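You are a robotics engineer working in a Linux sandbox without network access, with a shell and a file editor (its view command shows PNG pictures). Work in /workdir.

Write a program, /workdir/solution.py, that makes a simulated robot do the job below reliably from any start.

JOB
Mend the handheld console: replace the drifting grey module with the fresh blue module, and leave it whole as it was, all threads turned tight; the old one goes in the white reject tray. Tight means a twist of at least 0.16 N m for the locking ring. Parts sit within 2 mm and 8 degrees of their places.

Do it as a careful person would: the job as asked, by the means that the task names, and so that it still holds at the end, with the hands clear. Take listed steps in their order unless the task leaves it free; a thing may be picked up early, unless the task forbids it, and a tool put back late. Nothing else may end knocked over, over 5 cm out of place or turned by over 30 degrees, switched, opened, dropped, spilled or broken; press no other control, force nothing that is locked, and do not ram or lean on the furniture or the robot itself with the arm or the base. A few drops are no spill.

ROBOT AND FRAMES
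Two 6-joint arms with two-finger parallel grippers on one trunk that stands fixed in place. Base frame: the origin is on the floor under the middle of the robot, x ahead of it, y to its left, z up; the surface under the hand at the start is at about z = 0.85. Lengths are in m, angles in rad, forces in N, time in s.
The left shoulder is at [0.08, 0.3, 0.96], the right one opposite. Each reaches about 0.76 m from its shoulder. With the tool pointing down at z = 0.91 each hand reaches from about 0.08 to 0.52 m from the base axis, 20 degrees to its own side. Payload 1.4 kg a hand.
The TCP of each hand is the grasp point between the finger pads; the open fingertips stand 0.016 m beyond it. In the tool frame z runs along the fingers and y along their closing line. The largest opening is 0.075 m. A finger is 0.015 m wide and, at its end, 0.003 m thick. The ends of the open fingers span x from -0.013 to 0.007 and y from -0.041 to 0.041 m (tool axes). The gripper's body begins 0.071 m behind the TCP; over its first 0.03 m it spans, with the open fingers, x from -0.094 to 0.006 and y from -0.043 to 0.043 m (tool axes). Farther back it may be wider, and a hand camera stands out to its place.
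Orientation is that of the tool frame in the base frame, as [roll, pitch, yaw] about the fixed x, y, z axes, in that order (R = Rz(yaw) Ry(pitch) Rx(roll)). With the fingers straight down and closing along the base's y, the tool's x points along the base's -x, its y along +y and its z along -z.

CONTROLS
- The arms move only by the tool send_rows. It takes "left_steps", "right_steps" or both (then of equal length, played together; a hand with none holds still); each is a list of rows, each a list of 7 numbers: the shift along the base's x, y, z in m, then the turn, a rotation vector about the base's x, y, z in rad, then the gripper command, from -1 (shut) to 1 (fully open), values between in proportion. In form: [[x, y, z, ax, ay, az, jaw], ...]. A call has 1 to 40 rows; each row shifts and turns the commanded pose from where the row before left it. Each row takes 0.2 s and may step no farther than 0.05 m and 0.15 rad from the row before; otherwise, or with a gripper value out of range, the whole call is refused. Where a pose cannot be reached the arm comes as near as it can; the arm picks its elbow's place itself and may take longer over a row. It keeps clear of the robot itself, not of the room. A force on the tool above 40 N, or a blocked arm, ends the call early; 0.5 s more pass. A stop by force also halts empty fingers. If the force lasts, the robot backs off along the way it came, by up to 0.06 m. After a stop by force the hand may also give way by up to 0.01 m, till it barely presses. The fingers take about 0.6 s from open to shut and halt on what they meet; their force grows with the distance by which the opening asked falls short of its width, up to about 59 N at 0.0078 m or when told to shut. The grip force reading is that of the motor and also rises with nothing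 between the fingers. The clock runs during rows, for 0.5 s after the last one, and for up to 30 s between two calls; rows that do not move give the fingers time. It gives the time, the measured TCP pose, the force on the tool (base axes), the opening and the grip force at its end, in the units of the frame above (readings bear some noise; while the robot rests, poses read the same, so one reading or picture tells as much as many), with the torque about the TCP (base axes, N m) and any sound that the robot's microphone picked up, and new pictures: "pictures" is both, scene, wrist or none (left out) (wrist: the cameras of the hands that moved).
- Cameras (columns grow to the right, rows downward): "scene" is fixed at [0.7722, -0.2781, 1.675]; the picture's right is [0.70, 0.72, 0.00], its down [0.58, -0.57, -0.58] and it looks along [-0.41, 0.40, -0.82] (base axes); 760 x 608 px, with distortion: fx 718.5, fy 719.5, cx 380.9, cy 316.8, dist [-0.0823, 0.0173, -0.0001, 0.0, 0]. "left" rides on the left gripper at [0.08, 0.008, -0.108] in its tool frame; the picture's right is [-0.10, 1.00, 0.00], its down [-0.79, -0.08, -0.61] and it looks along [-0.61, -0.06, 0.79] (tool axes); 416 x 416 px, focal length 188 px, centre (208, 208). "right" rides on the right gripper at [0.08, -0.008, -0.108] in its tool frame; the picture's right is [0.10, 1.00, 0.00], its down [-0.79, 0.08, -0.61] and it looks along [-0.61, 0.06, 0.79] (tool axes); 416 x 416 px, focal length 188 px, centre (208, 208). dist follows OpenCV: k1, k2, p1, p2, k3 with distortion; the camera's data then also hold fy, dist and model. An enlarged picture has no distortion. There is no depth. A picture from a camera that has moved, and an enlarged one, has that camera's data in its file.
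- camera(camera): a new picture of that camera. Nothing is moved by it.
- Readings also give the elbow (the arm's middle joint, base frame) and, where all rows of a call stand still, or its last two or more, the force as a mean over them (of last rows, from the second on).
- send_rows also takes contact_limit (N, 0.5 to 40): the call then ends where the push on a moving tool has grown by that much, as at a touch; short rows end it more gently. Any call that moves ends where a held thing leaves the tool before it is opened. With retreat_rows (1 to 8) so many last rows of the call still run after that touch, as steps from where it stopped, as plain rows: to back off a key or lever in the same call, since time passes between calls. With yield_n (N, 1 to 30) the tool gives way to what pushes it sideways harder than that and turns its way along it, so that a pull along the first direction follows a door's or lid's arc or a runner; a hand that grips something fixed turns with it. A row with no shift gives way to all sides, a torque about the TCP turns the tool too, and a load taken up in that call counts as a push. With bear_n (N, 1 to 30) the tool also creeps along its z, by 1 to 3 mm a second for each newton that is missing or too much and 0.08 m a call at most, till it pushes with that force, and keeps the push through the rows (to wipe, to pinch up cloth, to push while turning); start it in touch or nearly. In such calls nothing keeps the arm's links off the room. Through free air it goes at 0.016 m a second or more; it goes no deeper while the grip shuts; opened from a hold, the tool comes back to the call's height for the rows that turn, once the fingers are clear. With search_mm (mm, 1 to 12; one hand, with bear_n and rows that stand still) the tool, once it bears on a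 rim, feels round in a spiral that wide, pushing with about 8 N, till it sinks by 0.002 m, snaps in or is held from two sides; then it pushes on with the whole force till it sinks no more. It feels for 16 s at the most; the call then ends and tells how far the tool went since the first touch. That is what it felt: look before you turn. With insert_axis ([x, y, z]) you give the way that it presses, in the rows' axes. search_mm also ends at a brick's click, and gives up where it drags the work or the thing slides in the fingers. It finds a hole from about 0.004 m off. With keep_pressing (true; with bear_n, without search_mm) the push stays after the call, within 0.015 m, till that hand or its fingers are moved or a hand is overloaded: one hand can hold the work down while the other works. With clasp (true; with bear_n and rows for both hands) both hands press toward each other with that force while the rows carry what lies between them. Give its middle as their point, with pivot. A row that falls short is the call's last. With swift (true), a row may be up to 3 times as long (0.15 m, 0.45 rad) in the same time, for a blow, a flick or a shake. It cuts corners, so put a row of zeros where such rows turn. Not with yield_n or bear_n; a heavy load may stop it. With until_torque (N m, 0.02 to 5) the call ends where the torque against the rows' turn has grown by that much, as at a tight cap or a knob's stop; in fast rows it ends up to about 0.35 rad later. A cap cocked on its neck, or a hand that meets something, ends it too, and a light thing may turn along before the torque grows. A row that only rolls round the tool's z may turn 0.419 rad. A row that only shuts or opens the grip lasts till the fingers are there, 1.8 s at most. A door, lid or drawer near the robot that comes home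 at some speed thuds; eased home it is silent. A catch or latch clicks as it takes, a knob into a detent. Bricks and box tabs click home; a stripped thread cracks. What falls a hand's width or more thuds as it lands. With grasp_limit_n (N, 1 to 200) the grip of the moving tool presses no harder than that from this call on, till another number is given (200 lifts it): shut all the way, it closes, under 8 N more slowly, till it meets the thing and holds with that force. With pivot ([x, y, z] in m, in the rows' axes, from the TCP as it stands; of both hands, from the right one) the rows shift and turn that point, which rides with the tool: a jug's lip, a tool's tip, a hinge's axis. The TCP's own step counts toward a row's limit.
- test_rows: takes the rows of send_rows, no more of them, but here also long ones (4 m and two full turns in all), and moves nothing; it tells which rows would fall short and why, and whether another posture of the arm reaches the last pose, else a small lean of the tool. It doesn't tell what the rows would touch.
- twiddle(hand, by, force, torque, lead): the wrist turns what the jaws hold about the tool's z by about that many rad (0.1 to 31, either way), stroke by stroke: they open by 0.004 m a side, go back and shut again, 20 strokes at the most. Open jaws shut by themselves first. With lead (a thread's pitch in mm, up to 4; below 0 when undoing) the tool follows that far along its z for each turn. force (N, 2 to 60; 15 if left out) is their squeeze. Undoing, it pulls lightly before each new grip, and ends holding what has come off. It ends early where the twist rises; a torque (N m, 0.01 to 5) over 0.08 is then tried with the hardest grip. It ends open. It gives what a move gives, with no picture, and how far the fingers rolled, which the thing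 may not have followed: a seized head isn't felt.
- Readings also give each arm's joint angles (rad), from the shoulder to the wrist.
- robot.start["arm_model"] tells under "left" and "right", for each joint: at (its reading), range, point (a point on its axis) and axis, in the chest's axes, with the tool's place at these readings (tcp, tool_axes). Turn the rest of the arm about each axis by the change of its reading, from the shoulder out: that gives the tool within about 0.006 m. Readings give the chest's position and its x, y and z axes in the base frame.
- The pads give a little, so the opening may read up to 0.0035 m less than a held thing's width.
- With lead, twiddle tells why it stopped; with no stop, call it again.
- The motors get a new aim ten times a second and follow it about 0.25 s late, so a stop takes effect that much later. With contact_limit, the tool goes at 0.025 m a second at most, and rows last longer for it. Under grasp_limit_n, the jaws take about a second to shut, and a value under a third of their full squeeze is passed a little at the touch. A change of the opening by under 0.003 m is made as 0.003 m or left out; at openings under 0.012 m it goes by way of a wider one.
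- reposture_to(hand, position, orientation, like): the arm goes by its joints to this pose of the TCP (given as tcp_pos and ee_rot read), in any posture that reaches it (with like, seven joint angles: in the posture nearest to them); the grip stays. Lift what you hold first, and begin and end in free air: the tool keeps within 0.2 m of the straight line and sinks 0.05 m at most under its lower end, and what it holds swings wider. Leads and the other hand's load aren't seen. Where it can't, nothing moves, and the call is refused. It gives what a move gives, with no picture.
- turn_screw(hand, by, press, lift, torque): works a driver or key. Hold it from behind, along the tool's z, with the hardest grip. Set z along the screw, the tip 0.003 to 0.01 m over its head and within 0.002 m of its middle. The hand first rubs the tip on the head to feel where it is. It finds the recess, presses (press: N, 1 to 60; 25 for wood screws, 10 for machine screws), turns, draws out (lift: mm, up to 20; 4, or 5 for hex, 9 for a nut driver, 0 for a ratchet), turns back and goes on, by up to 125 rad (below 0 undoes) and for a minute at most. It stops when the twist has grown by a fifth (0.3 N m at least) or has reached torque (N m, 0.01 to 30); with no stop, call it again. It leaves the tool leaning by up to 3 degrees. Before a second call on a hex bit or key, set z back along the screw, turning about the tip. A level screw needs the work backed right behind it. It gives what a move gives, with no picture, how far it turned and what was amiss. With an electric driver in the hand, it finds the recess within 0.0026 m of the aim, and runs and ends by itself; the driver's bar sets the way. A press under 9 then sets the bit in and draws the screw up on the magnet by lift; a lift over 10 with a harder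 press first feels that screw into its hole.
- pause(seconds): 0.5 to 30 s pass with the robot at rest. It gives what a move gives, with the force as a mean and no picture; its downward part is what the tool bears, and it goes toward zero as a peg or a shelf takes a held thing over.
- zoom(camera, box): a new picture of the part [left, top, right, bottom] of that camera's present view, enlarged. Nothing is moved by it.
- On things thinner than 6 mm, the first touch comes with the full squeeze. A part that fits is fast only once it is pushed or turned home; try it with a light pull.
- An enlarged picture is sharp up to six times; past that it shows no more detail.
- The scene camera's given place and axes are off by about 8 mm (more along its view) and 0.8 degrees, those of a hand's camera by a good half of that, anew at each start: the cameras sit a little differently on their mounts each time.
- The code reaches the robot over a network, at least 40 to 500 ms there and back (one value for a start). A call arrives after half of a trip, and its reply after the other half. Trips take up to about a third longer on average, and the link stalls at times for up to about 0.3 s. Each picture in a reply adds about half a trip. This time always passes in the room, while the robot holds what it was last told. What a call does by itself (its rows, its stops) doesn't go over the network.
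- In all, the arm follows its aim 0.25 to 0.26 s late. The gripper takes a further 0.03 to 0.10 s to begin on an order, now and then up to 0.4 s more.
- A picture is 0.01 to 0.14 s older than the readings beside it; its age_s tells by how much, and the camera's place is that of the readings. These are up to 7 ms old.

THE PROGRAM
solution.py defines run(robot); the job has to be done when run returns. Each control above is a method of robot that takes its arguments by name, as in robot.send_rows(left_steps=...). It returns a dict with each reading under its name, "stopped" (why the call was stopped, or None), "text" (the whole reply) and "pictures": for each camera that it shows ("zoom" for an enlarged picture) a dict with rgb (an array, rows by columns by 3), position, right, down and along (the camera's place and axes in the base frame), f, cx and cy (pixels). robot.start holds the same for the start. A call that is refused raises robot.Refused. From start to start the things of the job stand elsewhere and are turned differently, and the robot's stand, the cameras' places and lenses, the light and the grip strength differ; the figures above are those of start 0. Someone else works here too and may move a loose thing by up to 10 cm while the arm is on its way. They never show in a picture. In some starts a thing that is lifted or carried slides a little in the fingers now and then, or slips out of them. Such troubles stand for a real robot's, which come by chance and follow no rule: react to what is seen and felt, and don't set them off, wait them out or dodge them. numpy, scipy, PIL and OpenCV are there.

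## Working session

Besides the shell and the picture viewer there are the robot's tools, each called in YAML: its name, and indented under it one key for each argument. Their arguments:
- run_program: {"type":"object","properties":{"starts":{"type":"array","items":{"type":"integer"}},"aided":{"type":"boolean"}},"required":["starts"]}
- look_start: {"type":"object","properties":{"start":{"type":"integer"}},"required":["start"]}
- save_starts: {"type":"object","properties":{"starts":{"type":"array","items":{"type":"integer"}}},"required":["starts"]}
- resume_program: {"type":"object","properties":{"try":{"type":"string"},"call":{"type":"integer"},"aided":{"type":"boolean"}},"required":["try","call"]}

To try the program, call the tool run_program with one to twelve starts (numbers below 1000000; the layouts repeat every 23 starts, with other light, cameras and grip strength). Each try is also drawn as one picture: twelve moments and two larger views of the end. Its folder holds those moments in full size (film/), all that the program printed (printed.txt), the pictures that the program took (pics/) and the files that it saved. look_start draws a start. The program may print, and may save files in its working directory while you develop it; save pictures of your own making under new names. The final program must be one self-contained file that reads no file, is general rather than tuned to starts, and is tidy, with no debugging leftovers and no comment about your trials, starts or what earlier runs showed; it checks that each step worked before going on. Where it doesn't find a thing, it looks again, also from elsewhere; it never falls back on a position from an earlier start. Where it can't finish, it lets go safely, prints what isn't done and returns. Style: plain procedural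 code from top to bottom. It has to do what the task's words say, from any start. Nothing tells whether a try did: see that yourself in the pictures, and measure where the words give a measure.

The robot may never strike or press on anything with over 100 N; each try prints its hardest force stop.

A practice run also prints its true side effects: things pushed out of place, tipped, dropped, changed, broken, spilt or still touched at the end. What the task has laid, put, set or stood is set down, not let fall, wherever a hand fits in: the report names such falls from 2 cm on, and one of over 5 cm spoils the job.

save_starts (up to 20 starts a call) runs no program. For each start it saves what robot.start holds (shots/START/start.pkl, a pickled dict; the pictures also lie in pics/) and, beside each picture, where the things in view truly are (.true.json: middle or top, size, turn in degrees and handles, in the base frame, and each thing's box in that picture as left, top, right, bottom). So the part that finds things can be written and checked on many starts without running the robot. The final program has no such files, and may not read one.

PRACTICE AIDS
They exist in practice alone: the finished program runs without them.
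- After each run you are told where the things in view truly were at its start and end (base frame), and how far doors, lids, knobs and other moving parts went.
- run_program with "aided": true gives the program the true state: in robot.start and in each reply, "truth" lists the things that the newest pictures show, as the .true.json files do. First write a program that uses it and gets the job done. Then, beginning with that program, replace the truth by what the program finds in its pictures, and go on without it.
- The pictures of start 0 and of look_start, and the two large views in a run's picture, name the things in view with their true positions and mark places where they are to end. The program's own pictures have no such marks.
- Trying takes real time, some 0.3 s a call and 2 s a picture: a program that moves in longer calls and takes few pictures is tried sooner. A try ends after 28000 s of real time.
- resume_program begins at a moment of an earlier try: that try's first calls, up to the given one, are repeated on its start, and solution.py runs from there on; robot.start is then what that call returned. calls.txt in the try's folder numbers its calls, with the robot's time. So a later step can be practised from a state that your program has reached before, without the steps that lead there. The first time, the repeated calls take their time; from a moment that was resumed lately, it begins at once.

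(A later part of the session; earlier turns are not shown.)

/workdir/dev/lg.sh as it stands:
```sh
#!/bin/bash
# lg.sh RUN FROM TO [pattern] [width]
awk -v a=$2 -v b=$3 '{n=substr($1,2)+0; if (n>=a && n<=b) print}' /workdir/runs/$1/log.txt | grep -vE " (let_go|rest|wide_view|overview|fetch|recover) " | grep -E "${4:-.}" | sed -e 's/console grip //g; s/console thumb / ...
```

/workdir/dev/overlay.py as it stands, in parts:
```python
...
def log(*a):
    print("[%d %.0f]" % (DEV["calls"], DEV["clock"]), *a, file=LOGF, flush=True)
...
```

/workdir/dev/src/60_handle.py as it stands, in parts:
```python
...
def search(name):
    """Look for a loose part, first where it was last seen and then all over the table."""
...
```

```bash
cd /workdir; cat > /tmp/s.py <<'E'
import re,glob,numpy as np
for f in sorted(glob.glob('runs/04[1-9]_start*/log.txt')):
    prev=None; out=[]
    for l in open(f):
        if ' take_hold ' in l: prev=None
        if 'slide_in' in l or 'feel_for' in l: prev=None
        if 'left the tool' in l and '>>' in l: out.append('DROP@'+l.split()[0][1:])
        m=re.search(r'^\[(\d+).*see_in_hand (\w+).* hold \(([-\d. ]+)\|([-\d. ]+)\)',l)
        if m:
            v=np.array(m.group(3).split()+m.group(4).split(),float)
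            if prev is not None:
                d=v-prev; d[3:]=(d[3:]+180)%360-180
                if np.abs(d[:3]).max()>1.5 or np.abs(d[3:5]).max()>4: out.append('%s:%s'%(m.group(1),d.round(1).tolist()))
            elif abs(v[2]-14.5)>4.5: out.append('first %s:%s'%(m.group(1),v.round(1).tolist()))
            prev=v
    print(f.split('/')[1],out)
E
python3 /tmp/s.py | cut -c1-330
```

```text
041_start1 []
041_start14 []
041_start4 []
041_start9 []
042_start14 []
042_start2 []
042_start3 []
042_start4 []
042_start5 []
042_start9 []
043_start2 []
043_start4 []
043_start5 []
044_start10 []
044_start11 []
044_start12 []
044_start6 []
044_start7 []
044_start8 []
045_start10 []
045_start11 []
045_start15 ['328:[-1.9, -0.2, 0.8, -1.5, -1.4, 0.2]']
045_start16 []
045_start17 []
045_start18 []
045_start19 []
045_start8 []
046_start0 []
046_start24 []
046_start26 []
046_start27 []
046_start28 []
046_start8 []
047_start0 []
047_start24 ['321:[-1.8, 0.0, 2.1, 0.7, -0.5, -0.2]']
047_start26 ['DROP@142', '316:[0.4, -0.2, 5.3, -0.4, 1.8, -0.4]', 'first 325:[-12.9, 0.7, 20.1, -0.9, -11.8, 0.1]']
047_start27 []
047_start28 []
047_start8 []
```

run_program:
  starts: [29,30,31,32,33,34,35,36,37,38,39,40]
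  aided: true

```text
start 29: the program ran to its end; ended at 595 s after 327 calls; force stops 0; side effects: none; picture: runs/048_start29/film.png
truly, at the start (base frame, m): fresh blue module middle [0.373, 0.086, 0.861], turned -174.0 degrees; console grip cover middle [0.47, 0.111, 0.874], turned -90.0 degrees; console thumb cap middle [0.482, 0.111, 0.887], turned -90.0 degrees; white reject tray top [0.46, -0.185, 0.854], turned -90.0 degrees; spares tray middle [0.46, 0.225, 0.853], turned -90.0 degrees; white reject tray middle [0.46, -0.185, 0.853], turned -90.0 degrees; board brush middle [0.645, -0.2, 0.867], turned -10.0 degrees; repair ticket middle [0.637, 0.45, 0.85], turned -90.0 degrees; sponge middle [0.65, 0.17, 0.866]; handheld console middle [0.47, 0.02, 0.873], turned -90.0 degrees; flux-stained main board middle [0.663, -0.05, 0.854], turned -90.0 degrees; ink pad middle [0.75, 0.445, 0.858], turned -90.0 degrees; scrap tray middle [0.77, 0.25, 0.867], turned -90.0 degrees; board tray middle [0.705, -0.05, 0.856], turned -90.0 degrees; parts tray middle [0.77, 0.12, 0.861], turned -90.0 degrees; new thumb cap middle [0.792, 0.16, 0.861], turned -90.0 degrees
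truly, at the end (base frame, m): fresh blue module middle [0.481, 0.111, 0.875], turned -91.0 degrees; locking ring middle [0.482, 0.112, 0.872], turned -42.0 degrees; console grip cover middle [0.47, 0.112, 0.874], turned -91.0 degrees; console thumb cap middle [0.482, 0.112, 0.887], turned -89.0 degrees; drifting grey module middle [0.46, -0.184, 0.865], turned -89.0 degrees; white reject tray top [0.46, -0.185, 0.854], turned -90.0 degrees; spares tray middle [0.46, 0.225, 0.853], turned -90.0 degrees; white reject tray middle [0.46, -0.185, 0.853], turned -90.0 degrees; board brush middle [0.645, -0.2, 0.867], turned -10.0 degrees; rubber stamp middle [0.665, 0.335, 0.889], turned -90.0 degrees; repair ticket middle [0.637, 0.45, 0.85], turned -90.0 degrees; sponge middle [0.65, 0.17, 0.866]; handheld console middle [0.468, 0.021, 0.873], turned -91.0 degrees; ink pad middle [0.75, 0.445, 0.858], turned -90.0 degrees; flux-stained main board middle [0.663, -0.05, 0.854], turned -90.0 degrees; scrap tray middle [0.77, 0.25, 0.867], turned -90.0 degrees
clock 594 calls 327 cpu 25 []

start 30: the program ran to its end; ended at 632 s after 334 calls; force stops 0; side effects: none; picture: runs/048_start30/film.png
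truly, at the start (base frame, m): fresh blue module middle [0.461, 0.326, 0.861], turned -71.0 degrees; console grip cover middle [0.47, 0.111, 0.874], turned -90.0 degrees; console thumb cap middle [0.482, 0.111, 0.887], turned -90.0 degrees; white reject tray top [0.46, -0.185, 0.854], turned -90.0 degrees; spares tray middle [0.46, 0.225, 0.853], turned -90.0 degrees; white reject tray middle [0.46, -0.185, 0.853], turned -90.0 degrees; board brush middle [0.645, -0.2, 0.867], turned -10.0 degrees; sponge middle [0.65, 0.17, 0.866]; handheld console middle [0.47, 0.02, 0.873], turned -90.0 degrees; flux-stained main board middle [0.663, -0.05, 0.854], turned -90.0 degrees; ink pad middle [0.75, 0.445, 0.858], turned -90.0 degrees; scrap tray middle [0.77, 0.25, 0.867], turned -90.0 degrees; new joystick module middle [0.746, 0.122, 0.863], turned -90.0 degrees; board tray middle [0.705, -0.05, 0.856], turned -90.0 degrees; new joystick module middle [0.746, 0.084, 0.863], turned -90.0 degrees; parts tray middle [0.77, 0.12, 0.861], turned -90.0 degrees
truly, at the end (base frame, m): fresh blue module middle [0.478, 0.11, 0.875], turned -90.0 degrees; locking ring middle [0.478, 0.111, 0.872], turned -37.0 degrees; console grip cover middle [0.466, 0.111, 0.874], turned -89.0 degrees; console thumb cap middle [0.478, 0.111, 0.887], turned -80.0 degrees; drifting grey module middle [0.467, -0.186, 0.865], turned -89.0 degrees; white reject tray top [0.46, -0.185, 0.854], turned -90.0 degrees; spares tray middle [0.46, 0.225, 0.853], turned -90.0 degrees; white reject tray middle [0.46, -0.185, 0.853], turned -90.0 degrees; board brush middle [0.645, -0.2, 0.867], turned -10.0 degrees; rubber stamp middle [0.665, 0.335, 0.889], turned -90.0 degrees; repair ticket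 middle [0.637, 0.45, 0.85], turned -90.0 degrees; sponge middle [0.65, 0.17, 0.866]; handheld console middle [0.467, 0.02, 0.873], turned -89.0 degrees; flux-stained main board middle [0.663, -0.05, 0.854], turned -90.0 degrees; ink pad middle [0.75, 0.445, 0.858], turned -90.0 degrees; scrap tray middle [0.77, 0.25, 0.867], turned -90.0 degrees
clock 632 calls 334 cpu 25 ['the blue module was not where it had been@168']

start 31: the program ran to its end; ended at 629 s after 321 calls; force stops 0; side effects: none; picture: runs/048_start31/film.png
truly, at the start (base frame, m): fresh blue module middle [0.509, 0.207, 0.861], turned -55.0 degrees; console grip cover middle [0.42, 0.211, 0.874], turned -90.0 degrees; console thumb cap middle [0.432, 0.211, 0.887], turned -90.0 degrees; white reject tray top [0.41, -0.085, 0.854], turned -90.0 degrees; spares tray middle [0.41, 0.325, 0.853], turned -90.0 degrees; handheld console middle [0.42, 0.12, 0.873], turned -90.0 degrees; sponge middle [0.6, 0.27, 0.866]; white reject tray middle [0.41, -0.085, 0.853], turned -90.0 degrees; rubber stamp middle [0.615, 0.435, 0.889], turned -90.0 degrees; board brush middle [0.595, -0.1, 0.867], turned -10.0 degrees; new joystick module middle [0.696, 0.26, 0.863], turned -90.0 degrees; new joystick module middle [0.696, 0.222, 0.863], turned -90.0 degrees; repair ticket middle [0.587, 0.55, 0.85], turned -90.0 degrees; new joystick module middle [0.696, 0.184, 0.863], turned -90.0 degrees; scrap tray middle [0.72, 0.35, 0.867], turned -90.0 degrees; worn joystick module middle [0.723, 0.333, 0.863], turned -50.0 degrees
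truly, at the end (base frame, m): fresh blue module middle [0.432, 0.211, 0.875], turned -90.0 degrees; locking ring middle [0.432, 0.212, 0.872], turned -38.0 degrees; console grip cover middle [0.42, 0.212, 0.874], turned -90.0 degrees; console thumb cap middle [0.432, 0.212, 0.887], turned -92.0 degrees; drifting grey module middle [0.41, -0.086, 0.865], turned -91.0 degrees; white reject tray top [0.41, -0.085, 0.854], turned -90.0 degrees; spares tray middle [0.41, 0.325, 0.853], turned -90.0 degrees; handheld console middle [0.42, 0.121, 0.873], turned -90.0 degrees; sponge middle [0.6, 0.27, 0.866]; white reject tray middle [0.41, -0.085, 0.853], turned -90.0 degrees; rubber stamp middle [0.615, 0.435, 0.889], turned -90.0 degrees; board brush middle [0.595, -0.1, 0.867], turned -10.0 degrees; repair ticket middle [0.587, 0.55, 0.85], turned -90.0 degrees; new joystick module middle [0.696, 0.26, 0.863], turned -90.0 degrees; new joystick module middle [0.696, 0.222, 0.863], turned -90.0 degrees; scrap tray middle [0.72, 0.35, 0.867], turned -90.0 degrees
truly, parts that move: tweezers leg turns from 0 (shut) to 4 (open) degrees: -0 at the start, -0 to -0 on the way, -0 at the end
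clock 628 calls 321 cpu 23 []

start 32: the program ran to its end; ended at 609 s after 335 calls; force stops 0; side effects: none; picture: runs/048_start32/film.png
truly, at the start (base frame, m): fresh blue module middle [0.508, 0.242, 0.861], turned 58.0 degrees; console grip cover middle [0.42, 0.061, 0.874], turned -90.0 degrees; console thumb cap middle [0.432, 0.061, 0.887], turned -90.0 degrees; white reject tray top [0.41, -0.235, 0.854], turned -90.0 degrees; white reject tray middle [0.41, -0.235, 0.853], turned -90.0 degrees; spares tray middle [0.41, 0.175, 0.853], turned -90.0 degrees; board brush middle [0.595, -0.25, 0.867], turned -10.0 degrees; repair ticket middle [0.587, 0.4, 0.85], turned -90.0 degrees; rubber stamp middle [0.615, 0.285, 0.889], turned -90.0 degrees; handheld console middle [0.42, -0.03, 0.873], turned -90.0 degrees; sponge middle [0.6, 0.12, 0.866]; flux-stained main board middle [0.613, -0.1, 0.854], turned -90.0 degrees; ink pad middle [0.7, 0.395, 0.858], turned -90.0 degrees; board tray middle [0.655, -0.1, 0.856], turned -90.0 degrees; worn joystick module middle [0.723, 0.222, 0.863], turned -90.0 degrees; scrap tray middle [0.72, 0.2, 0.867], turned -90.0 degrees
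truly, at the end (base frame, m): fresh blue module middle [0.432, 0.061, 0.875], turned -90.0 degrees; locking ring middle [0.432, 0.062, 0.872], turned -121.0 degrees; console grip cover middle [0.42, 0.062, 0.874], turned -90.0 degrees; console thumb cap middle [0.432, 0.062, 0.887], turned -101.0 degrees; drifting grey module middle [0.412, -0.235, 0.865], turned -90.0 degrees; white reject tray top [0.41, -0.235, 0.854], turned -90.0 degrees; white reject tray middle [0.41, -0.235, 0.853], turned -90.0 degrees; spares tray middle [0.41, 0.175, 0.853], turned -90.0 degrees; board brush middle [0.595, -0.25, 0.867], turned -10.0 degrees; repair ticket middle [0.587, 0.4, 0.85], turned -90.0 degrees; rubber stamp middle [0.615, 0.285, 0.889], turned -90.0 degrees; handheld console middle [0.419, -0.029, 0.873], turned -90.0 degrees; sponge middle [0.6, 0.12, 0.866]; flux-stained main board middle [0.613, -0.1, 0.854], turned -90.0 degrees; ink pad middle [0.7, 0.395, 0.858], turned -90.0 degrees; board tray middle [0.655, -0.1, 0.856], turned -90.0 degrees
clock 609 calls 335 cpu 24 ['the thumb cap was not where it had been@308']

start 33: the program ran to its end; ended at 668 s after 337 calls; force stops 0; side effects: none; picture: runs/048_start33/film.png
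truly, at the start (base frame, m): fresh blue module middle [0.448, 0.319, 0.865], turned -92.0 degrees; console grip cover middle [0.47, 0.161, 0.874], turned -90.0 degrees; console thumb cap middle [0.482, 0.161, 0.887], turned -90.0 degrees; white reject tray top [0.46, -0.135, 0.854], turned -90.0 degrees; spares tray middle [0.465, 0.291, 0.853], turned -129.0 degrees; white reject tray middle [0.46, -0.135, 0.853], turned -90.0 degrees; handheld console middle [0.47, 0.07, 0.873], turned -90.0 degrees; sponge middle [0.65, 0.22, 0.866]; rubber stamp middle [0.665, 0.385, 0.889], turned -90.0 degrees; board brush middle [0.645, -0.15, 0.867], turned -10.0 degrees; repair ticket middle [0.637, 0.5, 0.85], turned -90.0 degrees; scrap tray middle [0.77, 0.3, 0.867], turned -90.0 degrees; ink pad middle [0.75, 0.495, 0.858], turned -90.0 degrees; flux-stained main board middle [0.663, 0.0, 0.854], turned -90.0 degrees; parts tray middle [0.77, 0.17, 0.861], turned -90.0 degrees; new thumb cap middle [0.792, 0.172, 0.861], turned -90.0 degrees
truly, at the end (base frame, m): fresh blue module middle [0.478, 0.161, 0.875], turned -89.0 degrees; locking ring middle [0.478, 0.162, 0.872], turned -38.0 degrees; console grip cover middle [0.466, 0.162, 0.874], turned -89.0 degrees; console thumb cap middle [0.478, 0.162, 0.887], turned -89.0 degrees; drifting grey module middle [0.462, -0.134, 0.865], turned -90.0 degrees; white reject tray top [0.46, -0.135, 0.854], turned -90.0 degrees; spares tray middle [0.465, 0.291, 0.853], turned -128.0 degrees; white reject tray middle [0.46, -0.135, 0.853], turned -90.0 degrees; handheld console middle [0.468, 0.071, 0.873], turned -89.0 degrees; sponge middle [0.65, 0.22, 0.866]; rubber stamp middle [0.665, 0.385, 0.889], turned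 -90.0 degrees; board brush middle [0.645, -0.15, 0.867], turned -10.0 degrees; repair ticket middle [0.637, 0.5, 0.85], turned -90.0 degrees; scrap tray middle [0.77, 0.3, 0.867], turned -90.0 degrees; worn joystick module middle [0.773, 0.322, 0.863], turned -90.0 degrees; ink pad middle [0.75, 0.495, 0.858], turned -90.0 degrees
truly, parts that move: flux remover spray trigger turns from 0 (shut) to 20 (open) degrees: -0 at the start, -0 to -0 on the way, -0 at the end
clock 668 calls 337 cpu 24 []

start 34: the program ran to its end; ended at 693 s after 345 calls; force stops 0; side effects: none; picture: runs/048_start34/film.png
truly, at the start (base frame, m): fresh blue module middle [0.367, 0.061, 0.861], turned 83.0 degrees; console grip cover middle [0.47, 0.211, 0.874], turned -90.0 degrees; console thumb cap middle [0.482, 0.211, 0.887], turned -90.0 degrees; white reject tray top [0.46, -0.085, 0.854], turned -90.0 degrees; spares tray middle [0.46, 0.325, 0.853], turned -90.0 degrees; handheld console middle [0.47, 0.12, 0.873], turned -90.0 degrees; white reject tray middle [0.46, -0.085, 0.853], turned -90.0 degrees; sponge middle [0.65, 0.27, 0.866]; rubber stamp middle [0.665, 0.435, 0.889], turned -90.0 degrees; board brush middle [0.645, -0.1, 0.867], turned -10.0 degrees; repair ticket middle [0.637, 0.55, 0.85], turned -90.0 degrees; flux-stained main board middle [0.663, 0.05, 0.854], turned -90.0 degrees; parts tray middle [0.77, 0.22, 0.861], turned -90.0 degrees; tweezers middle [0.691, -0.568, 0.853], turned -90.0 degrees; board tray middle [0.705, 0.05, 0.856], turned -90.0 degrees; tweezers leg middle [0.696, -0.57, 0.853], turned to -0.0 degrees (shut 0.0, open 4.0)
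truly, at the end (base frame, m): fresh blue module middle [0.48, 0.206, 0.875], turned -89.0 degrees; locking ring middle [0.48, 0.207, 0.872], turned -117.0 degrees; console grip cover middle [0.468, 0.207, 0.874], turned -89.0 degrees; console thumb cap middle [0.48, 0.207, 0.887], turned -94.0 degrees; drifting grey module middle [0.459, -0.087, 0.865], turned -90.0 degrees; white reject tray top [0.46, -0.085, 0.854], turned -90.0 degrees; spares tray middle [0.46, 0.325, 0.853], turned -90.0 degrees; handheld console middle [0.47, 0.116, 0.873], turned -89.0 degrees; white reject tray middle [0.46, -0.085, 0.853], turned -90.0 degrees; sponge middle [0.65, 0.27, 0.866]; rubber stamp middle [0.665, 0.435, 0.889], turned -90.0 degrees; board brush middle [0.645, -0.1, 0.867], turned -10.0 degrees; flux-stained main board middle [0.663, 0.05, 0.854], turned -90.0 degrees; scrap tray middle [0.77, 0.35, 0.867], turned -90.0 degrees; tweezers middle [0.691, -0.568, 0.853], turned -90.0 degrees; parts tray middle [0.77, 0.22, 0.861], turned -90.0 degrees
truly, parts that move: tweezers leg turns from 0 (shut) to 4 (open) degrees: -0 at the start, -0 to -0 on the way, -0 at the end
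clock 693 calls 345 cpu 25 ['stopped in row 8 (right hand): the arm was blocked (hand on something outside); the commanded pose is now the measured one@37', 'stopped in row 8 (right hand): the arm was blocked (hand on something outside); the commanded pose is now the measured one@47']

start 35: the program ran to its end; ended at 740 s after 344 calls; force stops 0; side effects: none; picture: runs/048_start35/film.png
truly, at the start (base frame, m): fresh blue module middle [0.379, 0.081, 0.861], turned -171.0 degrees; console grip cover middle [0.47, 0.061, 0.874], turned -90.0 degrees; console thumb cap middle [0.482, 0.061, 0.887], turned -90.0 degrees; white reject tray top [0.46, -0.235, 0.854], turned -90.0 degrees; white reject tray middle [0.46, -0.235, 0.853], turned -90.0 degrees; spares tray middle [0.46, 0.175, 0.853], turned -90.0 degrees; board brush middle [0.645, -0.25, 0.867], turned -10.0 degrees; handheld console middle [0.47, -0.03, 0.873], turned -90.0 degrees; rubber stamp middle [0.665, 0.285, 0.889], turned -90.0 degrees; sponge middle [0.65, 0.12, 0.866]; flux-stained main board middle [0.663, -0.1, 0.854], turned -90.0 degrees; board tray middle [0.705, -0.1, 0.856], turned -90.0 degrees; scrap tray middle [0.77, 0.2, 0.867], turned -90.0 degrees; unsoldered main board middle [0.751, -0.1, 0.854], turned -90.0 degrees; new joystick module middle [0.746, 0.034, 0.863], turned -90.0 degrees; new thumb cap middle [0.792, 0.11, 0.861], turned -90.0 degrees
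truly, at the end (base frame, m): fresh blue module middle [0.474, 0.06, 0.875], turned -88.0 degrees; locking ring middle [0.474, 0.061, 0.872], turned -36.0 degrees; console grip cover middle [0.462, 0.061, 0.874], turned -88.0 degrees; console thumb cap middle [0.474, 0.061, 0.887], turned -99.0 degrees; drifting grey module middle [0.461, -0.236, 0.865], turned -89.0 degrees; white reject tray top [0.46, -0.235, 0.854], turned -90.0 degrees; white reject tray middle [0.46, -0.235, 0.853], turned -90.0 degrees; spares tray middle [0.46, 0.175, 0.853], turned -90.0 degrees; handheld console middle [0.466, -0.03, 0.873], turned -88.0 degrees; board brush middle [0.645, -0.25, 0.867], turned -10.0 degrees; repair ticket middle [0.637, 0.4, 0.85], turned -90.0 degrees; rubber stamp middle [0.665, 0.285, 0.889], turned -90.0 degrees; sponge middle [0.65, 0.12, 0.866]; flux-stained main board middle [0.663, -0.1, 0.854], turned -90.0 degrees; ink pad middle [0.75, 0.395, 0.858], turned -90.0 degrees; board tray middle [0.705, -0.1, 0.856], turned -90.0 degrees
clock 740 calls 344 cpu 25 ['the grey module was not where it had been@144']

start 36: the program ran to its end; ended at 692 s after 353 calls; force stops 0; side effects: none; picture: runs/048_start36/film.png
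truly, at the start (base frame, m): fresh blue module middle [0.379, 0.277, 0.861], turned 89.0 degrees; console grip cover middle [0.47, 0.161, 0.874], turned -90.0 degrees; console thumb cap middle [0.482, 0.161, 0.887], turned -90.0 degrees; white reject tray top [0.46, -0.135, 0.854], turned -90.0 degrees; spares tray middle [0.46, 0.275, 0.853], turned -90.0 degrees; white reject tray middle [0.46, -0.135, 0.853], turned -90.0 degrees; handheld console middle [0.47, 0.07, 0.873], turned -90.0 degrees; sponge middle [0.65, 0.22, 0.866]; rubber stamp middle [0.665, 0.385, 0.889], turned -90.0 degrees; board brush middle [0.645, -0.15, 0.867], turned -10.0 degrees; repair ticket middle [0.637, 0.5, 0.85], turned -90.0 degrees; new joystick module middle [0.746, 0.21, 0.863], turned -90.0 degrees; new joystick module middle [0.746, 0.172, 0.863], turned -90.0 degrees; scrap tray middle [0.77, 0.3, 0.867], turned -90.0 degrees; new joystick module middle [0.746, 0.134, 0.863], turned -90.0 degrees; ink pad middle [0.75, 0.495, 0.858], turned -90.0 degrees
truly, at the end (base frame, m): fresh blue module middle [0.488, 0.163, 0.875], turned -95.0 degrees; locking ring middle [0.488, 0.164, 0.872], turned -126.0 degrees; console grip cover middle [0.476, 0.165, 0.874], turned -95.0 degrees; console thumb cap middle [0.488, 0.164, 0.887], turned -84.0 degrees; drifting grey module middle [0.46, -0.136, 0.865], turned -90.0 degrees; white reject tray top [0.46, -0.135, 0.854], turned -90.0 degrees; spares tray middle [0.46, 0.275, 0.853], turned -90.0 degrees; white reject tray middle [0.46, -0.135, 0.853], turned -90.0 degrees; handheld console middle [0.469, 0.074, 0.873], turned -95.0 degrees; sponge middle [0.65, 0.22, 0.866]; rubber stamp middle [0.665, 0.385, 0.889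], turned -90.0 degrees; board brush middle [0.645, -0.15, 0.867], turned -10.0 degrees; repair ticket middle [0.637, 0.5, 0.85], turned -90.0 degrees; new joystick module middle [0.746, 0.21, 0.863], turned -90.0 degrees; scrap tray middle [0.77, 0.3, 0.867], turned -90.0 degrees; ink pad middle [0.75, 0.495, 0.858], turned -90.0 degrees
clock 692 calls 353 cpu 26 ["a pose was out of the left hand's reach@286", 'the console was not where it had been@315']

start 37: the program ran to its end; ended at 604 s after 316 calls; force stops 0; side effects: none; picture: runs/048_start37/film.png
truly, at the start (base frame, m): fresh blue module middle [0.33, -0.135, 0.861], turned -86.0 degrees; console grip cover middle [0.42, 0.111, 0.874], turned -90.0 degrees; console thumb cap middle [0.432, 0.111, 0.887], turned -90.0 degrees; white reject tray top [0.41, -0.185, 0.854], turned -90.0 degrees; spares tray middle [0.41, 0.225, 0.853], turned -90.0 degrees; white reject tray middle [0.41, -0.185, 0.853], turned -90.0 degrees; rubber stamp middle [0.615, 0.335, 0.889], turned -90.0 degrees; board brush middle [0.595, -0.2, 0.867], turned -10.0 degrees; sponge middle [0.6, 0.17, 0.866]; repair ticket middle [0.587, 0.45, 0.85], turned -90.0 degrees; handheld console middle [0.42, 0.02, 0.873], turned -90.0 degrees; ink pad middle [0.7, 0.445, 0.858], turned -90.0 degrees; scrap tray middle [0.72, 0.25, 0.867], turned -90.0 degrees; worn joystick module middle [0.723, 0.272, 0.863], turned -90.0 degrees; flux-stained main board middle [0.613, -0.05, 0.854], turned -90.0 degrees; new joystick module middle [0.696, 0.16, 0.863], turned -90.0 degrees
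truly, at the end (base frame, m): fresh blue module middle [0.428, 0.111, 0.875], turned -89.0 degrees; locking ring middle [0.428, 0.112, 0.872], turned -121.0 degrees; console grip cover middle [0.416, 0.112, 0.874], turned -89.0 degrees; console thumb cap middle [0.428, 0.112, 0.887], turned -89.0 degrees; drifting grey module middle [0.412, -0.186, 0.865], turned -90.0 degrees; white reject tray top [0.41, -0.185, 0.854], turned -90.0 degrees; spares tray middle [0.41, 0.225, 0.853], turned -90.0 degrees; white reject tray middle [0.41, -0.185, 0.853], turned -90.0 degrees; rubber stamp middle [0.615, 0.335, 0.889], turned -90.0 degrees; board brush middle [0.595, -0.2, 0.867], turned -10.0 degrees; repair ticket middle [0.587, 0.45, 0.85], turned -90.0 degrees; sponge middle [0.6, 0.17, 0.866]; handheld console middle [0.418, 0.021, 0.873], turned -89.0 degrees; flux-stained main board middle [0.613, -0.05, 0.854], turned -90.0 degrees; worn joystick module middle [0.723, 0.272, 0.863], turned -90.0 degrees; scrap tray middle [0.72, 0.25, 0.867], turned -90.0 degrees
clock 604 calls 316 cpu 23 []

start 38: the program ran to its end; ended at 614 s after 329 calls; force stops 0; side effects: none; picture: runs/048_start38/film.png
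truly, at the start (base frame, m): fresh blue module middle [0.517, 0.078, 0.861], turned 69.0 degrees; console grip cover middle [0.42, 0.061, 0.874], turned -90.0 degrees; console thumb cap middle [0.432, 0.061, 0.887], turned -90.0 degrees; white reject tray top [0.41, -0.235, 0.854], turned -90.0 degrees; white reject tray middle [0.41, -0.235, 0.853], turned -90.0 degrees; spares tray middle [0.41, 0.175, 0.853], turned -90.0 degrees; board brush middle [0.595, -0.25, 0.867], turned -10.0 degrees; rubber stamp middle [0.615, 0.285, 0.889], turned -90.0 degrees; repair ticket middle [0.587, 0.4, 0.85], turned -90.0 degrees; handheld console middle [0.42, -0.03, 0.873], turned -90.0 degrees; sponge middle [0.6, 0.12, 0.866]; flux-stained main board middle [0.613, -0.1, 0.854], turned -90.0 degrees; board tray middle [0.655, -0.1, 0.856], turned -90.0 degrees; scrap tray middle [0.72, 0.2, 0.867], turned -90.0 degrees; new joystick module middle [0.696, 0.11, 0.863], turned -90.0 degrees; unsoldered main board middle [0.701, -0.1, 0.854], turned -90.0 degrees
truly, at the end (base frame, m): fresh blue module middle [0.433, 0.06, 0.875], turned -91.0 degrees; locking ring middle [0.433, 0.061, 0.872], turned -123.0 degrees; console grip cover middle [0.421, 0.062, 0.874], turned -92.0 degrees; console thumb cap middle [0.433, 0.061, 0.887], turned -83.0 degrees; drifting grey module middle [0.41, -0.237, 0.865], turned -90.0 degrees; white reject tray top [0.41, -0.235, 0.854], turned -90.0 degrees; white reject tray middle [0.41, -0.235, 0.853], turned -90.0 degrees; spares tray middle [0.41, 0.175, 0.853], turned -90.0 degrees; board brush middle [0.595, -0.25, 0.867], turned -10.0 degrees; rubber stamp middle [0.615, 0.285, 0.889], turned -90.0 degrees; handheld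 console middle [0.419, -0.029, 0.873], turned -91.0 degrees; sponge middle [0.6, 0.12, 0.866]; flux-stained main board middle [0.613, -0.1, 0.854], turned -90.0 degrees; board tray middle [0.655, -0.1, 0.856], turned -90.0 degrees; scrap tray middle [0.72, 0.2, 0.867], turned -90.0 degrees; new joystick module middle [0.696, 0.11, 0.863], turned -90.0 degrees
clock 614 calls 329 cpu 27 []

start 39: the program ran to its end; ended at 568 s after 312 calls; force stops 0; side effects: none; picture: runs/048_start39/film.png
truly, at the start (base frame, m): fresh blue module middle [0.336, 0.139, 0.861], turned -115.0 degrees; console grip cover middle [0.42, 0.111, 0.874], turned -90.0 degrees; console thumb cap middle [0.432, 0.111, 0.887], turned -90.0 degrees; white reject tray top [0.41, -0.185, 0.854], turned -90.0 degrees; spares tray middle [0.41, 0.225, 0.853], turned -90.0 degrees; white reject tray middle [0.41, -0.185, 0.853], turned -90.0 degrees; rubber stamp middle [0.615, 0.335, 0.889], turned -90.0 degrees; board brush middle [0.595, -0.2, 0.867], turned -10.0 degrees; sponge middle [0.6, 0.17, 0.866]; repair ticket middle [0.587, 0.45, 0.85], turned -90.0 degrees; handheld console middle [0.42, 0.02, 0.873], turned -90.0 degrees; ink pad middle [0.7, 0.445, 0.858], turned -90.0 degrees; scrap tray middle [0.72, 0.25, 0.867], turned -90.0 degrees; flux-stained main board middle [0.613, -0.05, 0.854], turned -90.0 degrees; new joystick module middle [0.696, 0.16, 0.863], turned -90.0 degrees; worn joystick module middle [0.723, 0.233, 0.863], turned -50.0 degrees
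truly, at the end (base frame, m): fresh blue module middle [0.429, 0.111, 0.875], turned -90.0 degrees; locking ring middle [0.429, 0.112, 0.872], turned -121.0 degrees; console grip cover middle [0.417, 0.112, 0.874], turned -90.0 degrees; console thumb cap middle [0.429, 0.112, 0.887], turned -101.0 degrees; drifting grey module middle [0.41, -0.185, 0.865], turned -89.0 degrees; white reject tray top [0.41, -0.185, 0.854], turned -90.0 degrees; spares tray middle [0.41, 0.225, 0.853], turned -90.0 degrees; white reject tray middle [0.41, -0.185, 0.853], turned -90.0 degrees; rubber stamp middle [0.615, 0.335, 0.889], turned -90.0 degrees; board brush middle [0.595, -0.2, 0.867], turned -10.0 degrees; repair ticket middle [0.587, 0.45, 0.85], turned -90.0 degrees; sponge middle [0.6, 0.17, 0.866]; handheld console middle [0.418, 0.021, 0.873], turned -89.0 degrees; ink pad middle [0.7, 0.445, 0.858], turned -90.0 degrees; flux-stained main board middle [0.613, -0.05, 0.854], turned -90.0 degrees; scrap tray middle [0.72, 0.25, 0.867], turned -90.0 degrees
clock 568 calls 312 cpu 23 []

start 40: the program ran to its end; ended at 645 s after 322 calls; force stops 0; side effects: none; picture: runs/048_start40/film.png
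truly, at the start (base frame, m): fresh blue module middle [0.377, 0.031, 0.861], turned -139.0 degrees; console grip cover middle [0.47, 0.111, 0.874], turned -90.0 degrees; console thumb cap middle [0.482, 0.111, 0.887], turned -90.0 degrees; white reject tray top [0.46, -0.185, 0.854], turned -90.0 degrees; spares tray middle [0.46, 0.225, 0.853], turned -90.0 degrees; white reject tray middle [0.46, -0.185, 0.853], turned -90.0 degrees; board brush middle [0.645, -0.2, 0.867], turned -10.0 degrees; rubber stamp middle [0.665, 0.335, 0.889], turned -90.0 degrees; sponge middle [0.65, 0.17, 0.866]; repair ticket middle [0.637, 0.45, 0.85], turned -90.0 degrees; handheld console middle [0.47, 0.02, 0.873], turned -90.0 degrees; flux-stained main board middle [0.663, -0.05, 0.854], turned -90.0 degrees; ink pad middle [0.75, 0.445, 0.858], turned -90.0 degrees; new joystick module middle [0.746, 0.16, 0.863], turned -90.0 degrees; scrap tray middle [0.77, 0.25, 0.867], turned -90.0 degrees; worn joystick module middle [0.773, 0.272, 0.863], turned -90.0 degrees
truly, at the end (base frame, m): fresh blue module middle [0.477, 0.111, 0.875], turned -89.0 degrees; locking ring middle [0.477, 0.112, 0.872], turned -38.0 degrees; console grip cover middle [0.465, 0.112, 0.874], turned -89.0 degrees; console thumb cap middle [0.477, 0.112, 0.887], turned -99.0 degrees; drifting grey module middle [0.459, -0.185, 0.865], turned -91.0 degrees; white reject tray top [0.46, -0.185, 0.854], turned -90.0 degrees; spares tray middle [0.46, 0.225, 0.853], turned -90.0 degrees; white reject tray middle [0.46, -0.185, 0.853], turned -90.0 degrees; rubber stamp middle [0.665, 0.335, 0.889], turned -90.0 degrees; repair ticket middle [0.637, 0.45, 0.85], turned -90.0 degrees; board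 brush middle [0.645, -0.2, 0.867], turned -10.0 degrees; handheld console middle [0.467, 0.021, 0.873], turned -89.0 degrees; sponge middle [0.65, 0.17, 0.866]; ink pad middle [0.75, 0.445, 0.858], turned -90.0 degrees; flux-stained main board middle [0.663, -0.05, 0.854], turned -90.0 degrees; new joystick module middle [0.746, 0.16, 0.863], turned -90.0 degrees
clock 645 calls 322 cpu 23 []
```

```bash
cd /workdir; python3 /tmp/s.py | grep 048_ | cut -c1-300; dev/lg.sh 048_start36 268 322 "" 210 | grep -v "fit#" | cut -c1-210
```

```text
048_start29 []
048_start30 []
048_start31 []
048_start32 []
048_start33 []
048_start34 []
048_start35 ['305:[-0.2, 0.1, 4.0, 0.5, 0.0, 0.2]', 'first 315:[-12.8, 1.1, 21.1, 0.1, -20.4, 0.3]']
048_start36 []
048_start37 []
048_start38 []
048_start39 []
048_start40 ['first 110:[2.1, 0.3, 8.5, -0.6, -13.1, -0.2]']
[268 524] swing -39 twist 0.06 F 0.4
[269 526] swing -47 twist 0.10 F 0.6
[270 527] swing -55 twist 0.06 F 0.5
[273 534] swing 35 twist -0.02 F 0.1
[275 537] new_grip l pads [484.9 161.6 880.7] w 43.7 F -0.2
[276 538] swing 27 twist 0.06 F -0.5
[277 539] swing 19 twist 0.05 F 0.6
[278 541] swing 10 twist 0.08 F 0.0
[279 542] swing 2 twist 0.04 F 0.6
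[280 544] swing -6 twist 0.11 F -0.7
[281 545] swing -14 twist 0.07 F -0.1
[282 546] swing -22 twist 0.11 F -0.4
[283 548] swing -30 twist 0.17 F 1.1
[284 549] swing -39 twist 0.29 F 0.6
[285 550] swing -47 twist 0.37 F 0.6
[286 552] >> None left hand out of reach, approached as far as the arm can: row 1 (row 1: the arm can't take that pose from this posture; short by 0.0 m and 0.052 rad)
[289 559] travel l pads [360.7 318.1 959.1] w 74.9 F -0.7 err (0.7 -1.9 -0.9 | 0.1 -0.0 0.0)
[289 559] hold_console r pads [475.9 42.2 869.8] w 0.0 F 17.0
[290 562] travel l pads [488.1 162. 917.3] w 74.9 F 2.0 err (2.2 -0.4 -1.9 | 0.0 0.1 0.3)
[291 562] look_at_console (487.4 163.7 865.2 | 0.0 0.0 0.6) cover [472, 478, 860] y-90.0 t0; cap [491, 369, 859] y-90.0 t0; console [470, 72, 873] y-90.0 t0
[292 565] move l pads [485.4 162.2 878.3] w 65.1 F -0.6 err (-1.9 -1.5 -0.4 | 0.0 0.3 -0.1)
[293 566] take_hold l pads [486.3 162.3 878.1] w 44.1 F 0.4
[296 571] swing 35 twist -0.05 F 0.1
[298 575] new_grip l pads [486.4 163.1 879.9] w 44.5 F 0.4
[299 576] swing 27 twist 0.64 F 0.5
[300 577] swing 19 twist 0.81 F 0.4
[302 580] ==== STEP 9 put on the grip cover | blue module [481, 162, 875] y-90.0 t0(old); cover [472, 478, 860] y-90.0 t0(old); cap [491, 369, 859] y-90.0 t0(old); console [470, 72, 873] y-90.0 t0(old); locking
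[303 585] travel l pads [477.6 477.9 903.8] w 74.9 F -1.0 err (0.0 -2.4 0.3 | -0.5 0.3 -0.3)
[304 585] rec#48 gripcover q=1.00 (489.8 479.7 849.6 | 0.7 0.0 -0.5) d(0.3 -0.7 0.1 | 0.7 0.0 -0.1)
[304 585] locate grip cover True (489.8 479.7 849.6 | 0.0 0.0 -0.5) | cover [472, 478, 860] y-90.0 t0
[306 589] move l pads [477.7 478.8 865.2] w 74.9 F -0.3 err (-0.1 -0.9 1.6 | -0.0 0.2 -0.0)
[307 590] take_hold l pads [477.6 480.2 865.1] w 53.0 F -0.4
[308 592] move l pads [477.3 478.7 877.7] w 53.0 F -0.5 err (-0.3 -1.4 -2.3 | -0.1 0.1 -0.0)
[309 592] see_in_hand True l pads [477.3 478.7 877.7] w 53.0 F -0.5 part (488.8 479.0 862.1 | 0.7 0.1 -0.3) hold (-11.4 -0.1 15.6 | -0.9 -13.9 0.1) | cover [471, 477, 873] y-90.0 t0
[310 598] carry l pads [477.3 164.6 911.1] w 53.0 F -0.8 part (488.8 164.8 895.5 | 0.1 -0.2 0.5) err (1.4 1.1 0.2 | 0.1 -0.2 -0.0)
[310 598] hold_console r pads [475.9 42.2 869.8] w 0.0 F 17.0
[311 598] see_in_hand True l pads [477.3 164.6 911.1] w 53.0 F -0.8 part (488.7 164.9 895.5 | 0.2 -0.2 0.5) hold (-11.4 -0.1 15.6 | -1.1 -13.9 0.1) | cover [471, 165, 906] y-90.0 t0
[312 598] rec#52 shape9 q=0.45 (493.3 165.0 865.3 | 0.1 -0.0 -1.8) d(5.9 1.3 0.0 | 0.1 -0.0 5.7)
[314 604] move r pads [473.8 48.5 892.9] w 0.0 F -0.5 err (0.1 -0.6 -1.2 | 0.1 0.2 -0.1)
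[315 609] travel r pads [ 359.4 -320. 960.4] w 0.0 F -0.3 err (-0.6 -0.1 0.4 | 0.2 -0.5 0.1)
[315 609] !! TROUBLE in look_at_console : the console was not where it had been | blue module [488, 162, 875] y-95.0 t0(old); cover [471, 165, 906] y-90.0 t0(old); cap [491, 369, 859] y-90.0 t0(old); console [4
[318 613] carry l pads [474.9 164.4 909.9] w 53.0 F -1.8 part (486.2 164.6 894.2 | 0.3 0.2 0.5) err (-1.1 0.9 -1.0 | 0.3 0.3 -0.1)
[319 618] travel r pads [477.1 47.6 920.3] w 0.0 F 1.6 err (0.7 0.1 1.1 | 0.0 0.2 0.1)
[320 618] rec#54 RIGHT_GRIP q=0.98 (479.5 -17.1 864.9 | -0.1 -0.1 -4.6) d(-9.7 1.2 -0.3 | -0.1 -0.1 2.9)
[320 618] look_at_console (494.0 164.3 864.0 | 0.0 0.0 -4.6) cover [469, 165, 905] y-90.0 t0; cap [491, 369, 859] y-90.0 t0; console [469, 73, 873] y-95.0 t0
[321 621] move r pads [472.7 49.3 890.1] w 0.0 F -1.1 err (-0.0 -0.3 -2.9 | -0.1 0.2 0.2)
```

```bash
cd /workdir; dev/lg.sh 048_start40 100 116 "" 230 | cut -c1-230; grep -h "see_in_hand" runs/048_start35/log.txt | sed 's/.*\(see_in_hand [A-Za-z]*\).*\(w [0-9.]*\).*\(hold ([^)]*)\).*/\1 \2 \3/' | tr '\n' ';'; grep -c . runs/048_start35/log.txt; grep -h "slide_in\|push_home\|feel_for" runs/04[78]_start*/log.txt | awk '{print $3}' | sort | uniq -c
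```

```text
[101 220] pull False l pads [492.1 120.1 876.5] w 44.1 F 5.0
[104 227] swing -55 twist 0.05 F 1.3
[106 230] new_grip l pads [491.2 118.6 874.3] w 44.2 F -0.2
[107 234] swing 35 twist -0.06 F -1.2
[108 236] pull True l pads [492.7 118.7 890.3] w 44.2 F -2.3
[108 236] unscrew ['left'] True
[109 240] carry l pads [416.9 335.3 870.6] w 44.2 F -0.3 part (416.8 335.3 857.1 | -0.1 0.5 0.4) err (-1.5 -2.1 -4.9 | -0.1 0.5 -0.2)
[110 240] fit#21 lockingring q=0.77 (414.9 335.1 862.1 | 0.5 -0.4 0.7) d(-2.0 -0.3 5.0 | 0.6 -0.9 0.3)
[110 240] see_in_hand True l pads [416.9 335.3 870.6] w 44.2 F -0.3 part (414.9 335.1 862.1 | 0.5 -0.4 0.7) hold (2.1 0.3 8.5 | -0.6 -13.1 -0.2) | locking ring [408, 327, 871] y55.0 t0
[114 246] rec#22 lockingring q=0.90 (418.5 336.0 850.2 | 0.3 0.7 4.6) d(-0.1 0.1 0.2 | 0.3 0.7 4.2)
[114 246] locate locking ring True (418.5 336.0 850.2 | 0.0 0.0 4.6) | locking ring [412, 328, 858] y55.0 t0
[114 246] set_down (418.3 337.5 850.0 | 0.0 0.0 0.6)
[114 246] ==== STEP 4 take off the grey module | blue module [377, 31, 861] y-139.0 t0; cover [473, 428, 860] y-91.0 t0; cap [494, 319, 859] y-90.0 t0; console [469, 20, 873] y-89.0 t0; locking ring [412, 328, 858] y55.0 t0; grey 
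[116 251] move r pads [482.4 4.6 894.6] w 0.0 F 0.0 err (1.3 0.9 -0.6 | 0.3 -0.1 -0.3)
see_in_hand True w 19.1 hold (2.2 0.8 14.2 | -0.0 -21.5 0.0);see_in_hand True w 52.9 hold (-11.5 1.0 15.5 | 0.1 -19.7 -0.0);see_in_hand True w 44.1 hold (3.2 0.8 15.6 | 0.5 -25.8 -1.1);see_in_hand True w 17.7 hold (1.1 -0.1 14.6 | -0.6 -25.4 0.3);see_in_hand True w 17.7 hold (-0.3 -1.2 13.6 | -0.9 -13.4 -0.2);see_in_hand True w 17.7 hold (-0.5 -1.3 13.8 | -0.4 -13.2 0.1);see_in_hand True w 17.7 hold (-1.3 -0.2 14.4 | 0.0 -19.8 0.2);see_in_hand True w 17.7 hold (-1.1 -0.2 14.3 | 0.0 -19.9 0.4);see_in_hand True w 43.8 hold (1.0 0.9 14.2 | -0.1 -20.2 0.2);see_in_hand True w 43.8 hold (1.0 0.9 14.1 | -0.4 -20.2 0.1);see_in_hand True w 52.9 hold (-12.4 1.0 14.2 | -0.4 -20.2 0.1);see_in_hand True w 52.6 hold (-12.6 1.1 18.2 | 0.1 -20.2 0.3);see_in_hand True w 52.6 hold (-12.8 1.1 18.4 | 0.0 -20.2 0.4);see_in_hand True w 52.6 hold (-12.8 1.1 21.1 | 0.1 -20.4 0.3);see_in_hand True w 11.1 hold (-0.7 0.8 17.2 | 2.6 -24.8 -1.6);see_in_hand True w 18.7 hold (-0.5 0.8 17.1 | 2.2 -24.7 -1.4);395
     18 feel_for_stick
     57 push_home
     60 slide_in
```

```bash
cd /workdir; for r in runs/04[78]_start*; do echo -n "$(basename $r): "; grep -h "slide_in\|push_home\|feel_for" $r/log.txt | awk '{ if ($3=="push_home") printf "P%s%s ", substr($4,1,1), $6; else printf "%s%s ", substr($3,1,1), $5}'; echo; done; dev/lg.sh 048_start35 303 322 "" 200 | cut -c1-200
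```

```text
047_start0: s1.5 PT0.7 s1.5 s-0.4 PT-1.5 f2.3 PT1.3 
047_start24: s1.1 PT0.5 s1.5 s-0.9 PT-1.5 f2.6 PT1.4 
047_start26: s1.9 PT0.9 s1.5 s0.2 PF-1.6 s-1.5 PT-2.7 f2.5 PT1.6 
047_start27: s1.9 PT0.7 s1.9 s-0.5 PT-1.7 f2.1 PT1.2 
047_start28: s1.5 PT0.4 s1.8 s2.2 s-0.5 PT-1.3 f3.0 PT1.7 
047_start8: s1.6 PT0.6 s1.3 s1.2 PF1.4 s1.6 PF2.0 s-0.1 PT-1.1 f2.8 PT1.4 
048_start29: s1.6 PT0.3 s2.0 s-0.7 PT-1.5 f2.4 PT1.5 
048_start30: s1.9 PT0.6 s1.6 s-0.8 PT-1.9 f3.2 PT1.5 
048_start31: s2.2 PT1.2 s1.4 s-0.9 PT-1.9 f2.3 PT1.4 
048_start32: s2.4 PT1.2 s1.9 s-1.4 PT-2.2 f2.4 PT1.4 
048_start33: s1.6 PT0.9 s1.6 s-0.5 PT-1.7 f1.5 PT0.8 
048_start34: s2.1 PT1.0 s1.7 s-1.1 PT-2.3 f1.3 PT0.6 
048_start35: s2.0 PT0.7 s1.5 s2.1 s2.8 s0.0 PT-0.4 f2.7 PT1.5 
048_start36: s1.9 PT0.7 s1.8 s0.7 PT-0.4 f3.0 PT2.1 
048_start37: s1.9 PT1.2 s2.1 s-1.0 PT-1.9 f3.5 PT2.8 
048_start38: s1.9 PT1.0 s1.2 s-1.1 PT-2.1 f2.1 PT0.8 
048_start39: s2.2 PT1.2 s1.9 s-1.2 PT-2.4 f2.3 PT0.9 
048_start40: s1.8 PT0.5 s1.9 s-1.2 PT-2.2 f3.5 PT1.7 
[303 637] fit#46 gripcover q=1.00 (497.2 382.1 863.1 | 0.3 0.3 -1.5) d(0.3 -0.9 -0.2 | 0.4 0.1 0.0)
[303 637] see_in_hand True l pads [484.9 383.4 877.4] w 52.9 F -1.5 part (497.2 382.1 863.1 | 0.3 0.3 -1.5) hold (-12.4 1.0 14.2 | -0.4 -20.2 0.1) | cover [476, 378, 875] y-91.0 t0
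[304 643] carry l pads [476.4 66.6 908.8] w 52.6 F -0.3 part (488.7 65.7 894.7 | 0.0 -0.0 0.4) err (0.9 1.7 -1.4 | 0.0 -0.0 0.3)
[304 643] hold_console r pads [477. -52.9 869.9] w 0.0 F 15.0
[305 643] fit#47 gripcover q=0.93 (489.0 65.4 890.7 | -0.4 0.0 0.0) d(0.2 -0.3 -4.0 | -0.5 0.0 -0.4)
[305 643] see_in_hand True l pads [476.4 66.6 908.8] w 52.6 F -0.3 part (489.0 65.4 890.7 | -0.4 0.0 0.0) hold (-12.6 1.1 18.2 | 0.1 -20.2 0.3) | cover [467, 63, 901] y-89.0 t0
[306 643] fit#48 shape9 q=1.00 (486.4 64.0 865.2 | 0.0 -0.2 0.3) d(-1.5 0.1 -0.8 | 0.0 -0.2 0.2)
[306 643] look_at_console (486.4 64.0 865.2 | 0.0 0.0 0.3) cover [467, 63, 901] y-89.0 t0; cap [495, 267, 859] y-90.0 t0; console [467, -30, 873] y-89.0 t0
[307 647] move l pads [470.9 68.4 897.5] w 52.6 F 0.5 err (-0.2 0.3 1.0 | 0.3 -0.2 0.1)
[308 653] slide_in h 2.1 rel (0.1 -1.4 2.1 | -0.6 0.0 -0.1)
[309 655] carry l pads [474.6 65.5 914.5] w 52.6 F -2.8 part (487.3 64.5 896.4 | -0.1 -0.0 0.4) err (0.9 0.5 1.2 | -0.1 -0.0 0.1)
[309 655] hold_console r pads [477. -52.9 869.9] w 0.0 F 15.0
[310 655] fit#49 gripcover q=0.94 (487.5 64.5 896.2 | -0.0 0.0 0.4) d(0.2 0.0 -0.2 | 0.1 0.1 -0.0)
[310 655] see_in_hand True l pads [474.6 65.5 914.5] w 52.6 F -2.8 part (487.5 64.5 896.2 | -0.0 0.0 0.4) hold (-12.8 1.1 18.4 | 0.0 -20.2 0.4) | cover [465, 62, 907] y-89.0 t0
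[311 655] fit#50 shape9 q=1.00 (486.7 64.0 864.7 | 0.0 -0.1 0.4) d(0.3 -0.0 -0.5 | 0.0 -0.1 0.0)
[311 655] look_at_console (486.7 64.0 864.7 | 0.0 0.0 0.4) cover [465, 62, 907] y-89.0 t0; cap [495, 267, 859] y-90.0 t0; console [467, -30, 873] y-89.0 t0
[312 659] move l pads [469.8 67.4 893.5] w 52.6 F -1.1 err (-1.2 -0.6 -2.6 | 0.2 0.4 -0.2)
[313 665] slide_in h 2.8 rel (-0.4 0.6 2.8 | 0.1 -0.3 0.2)
[314 667] carry l pads [474.8 64.8 913.1] w 52.6 F 0.0 part (487.8 63.8 894.8 | -0.1 -0.4 0.6) err (1.1 -0.2 0.1 | -0.1 -0.4 0.2)
[314 667] hold_console r pads [477. -52.9 869.9] w 0.0 F 15.0
[315 667] fit#51 gripcover q=0.95 (487.7 63.8 892.0 | -0.1 -0.3 0.6) d(-0.1 -0.0 -2.8 | -0.0 0.1 0.0)
[315 667] see_in_hand True l pads [474.8 64.8 913.1] w 52.6 F 0.0 part (487.7 63.8 892.0 | -0.1 -0.3 0.6) hold (-12.8 1.1 21.1 | 0.1 -20.4 0.3) | cover [465, 60, 902] y-89.0 t0
[316 667] fit#52 shape9 q=0.98 (485.8 64.6 864.5 | -0.0 -0.0 0.7) d(-0.8 0.6 -0.2 | -0.0 -0.0 0.4)
[316 667] look_at_console (485.8 64.6 864.5 | 0.0 0.0 0.7) cover [465, 60, 902] y-89.0 t0; cap [495, 267, 859] y-90.0 t0; console [466, -30, 873] y-88.0 t0
[317 671] move l pads [469.9 67.1 897.4] w 52.6 F -0.5 err (-0.4 -1.5 -1.2 | -0.0 -0.1 -0.1)
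[318 677] slide_in h 0.0 rel (-0.7 -0.2 0.0 | -0.1 0.1 0.1)
[319 680] >> None heard: snap
[320 683] push_home True h -0.4
[322 686] ==== STEP 10 put on the thumb cap | blue module [475, 60, 875] y-89.0 t0(old); cover [465, 60, 902] y-89.0 t0(old); cap [495, 267, 859] y-90.0 t0(old); console [466, -30, 873] y-88.0 t0(old)
```

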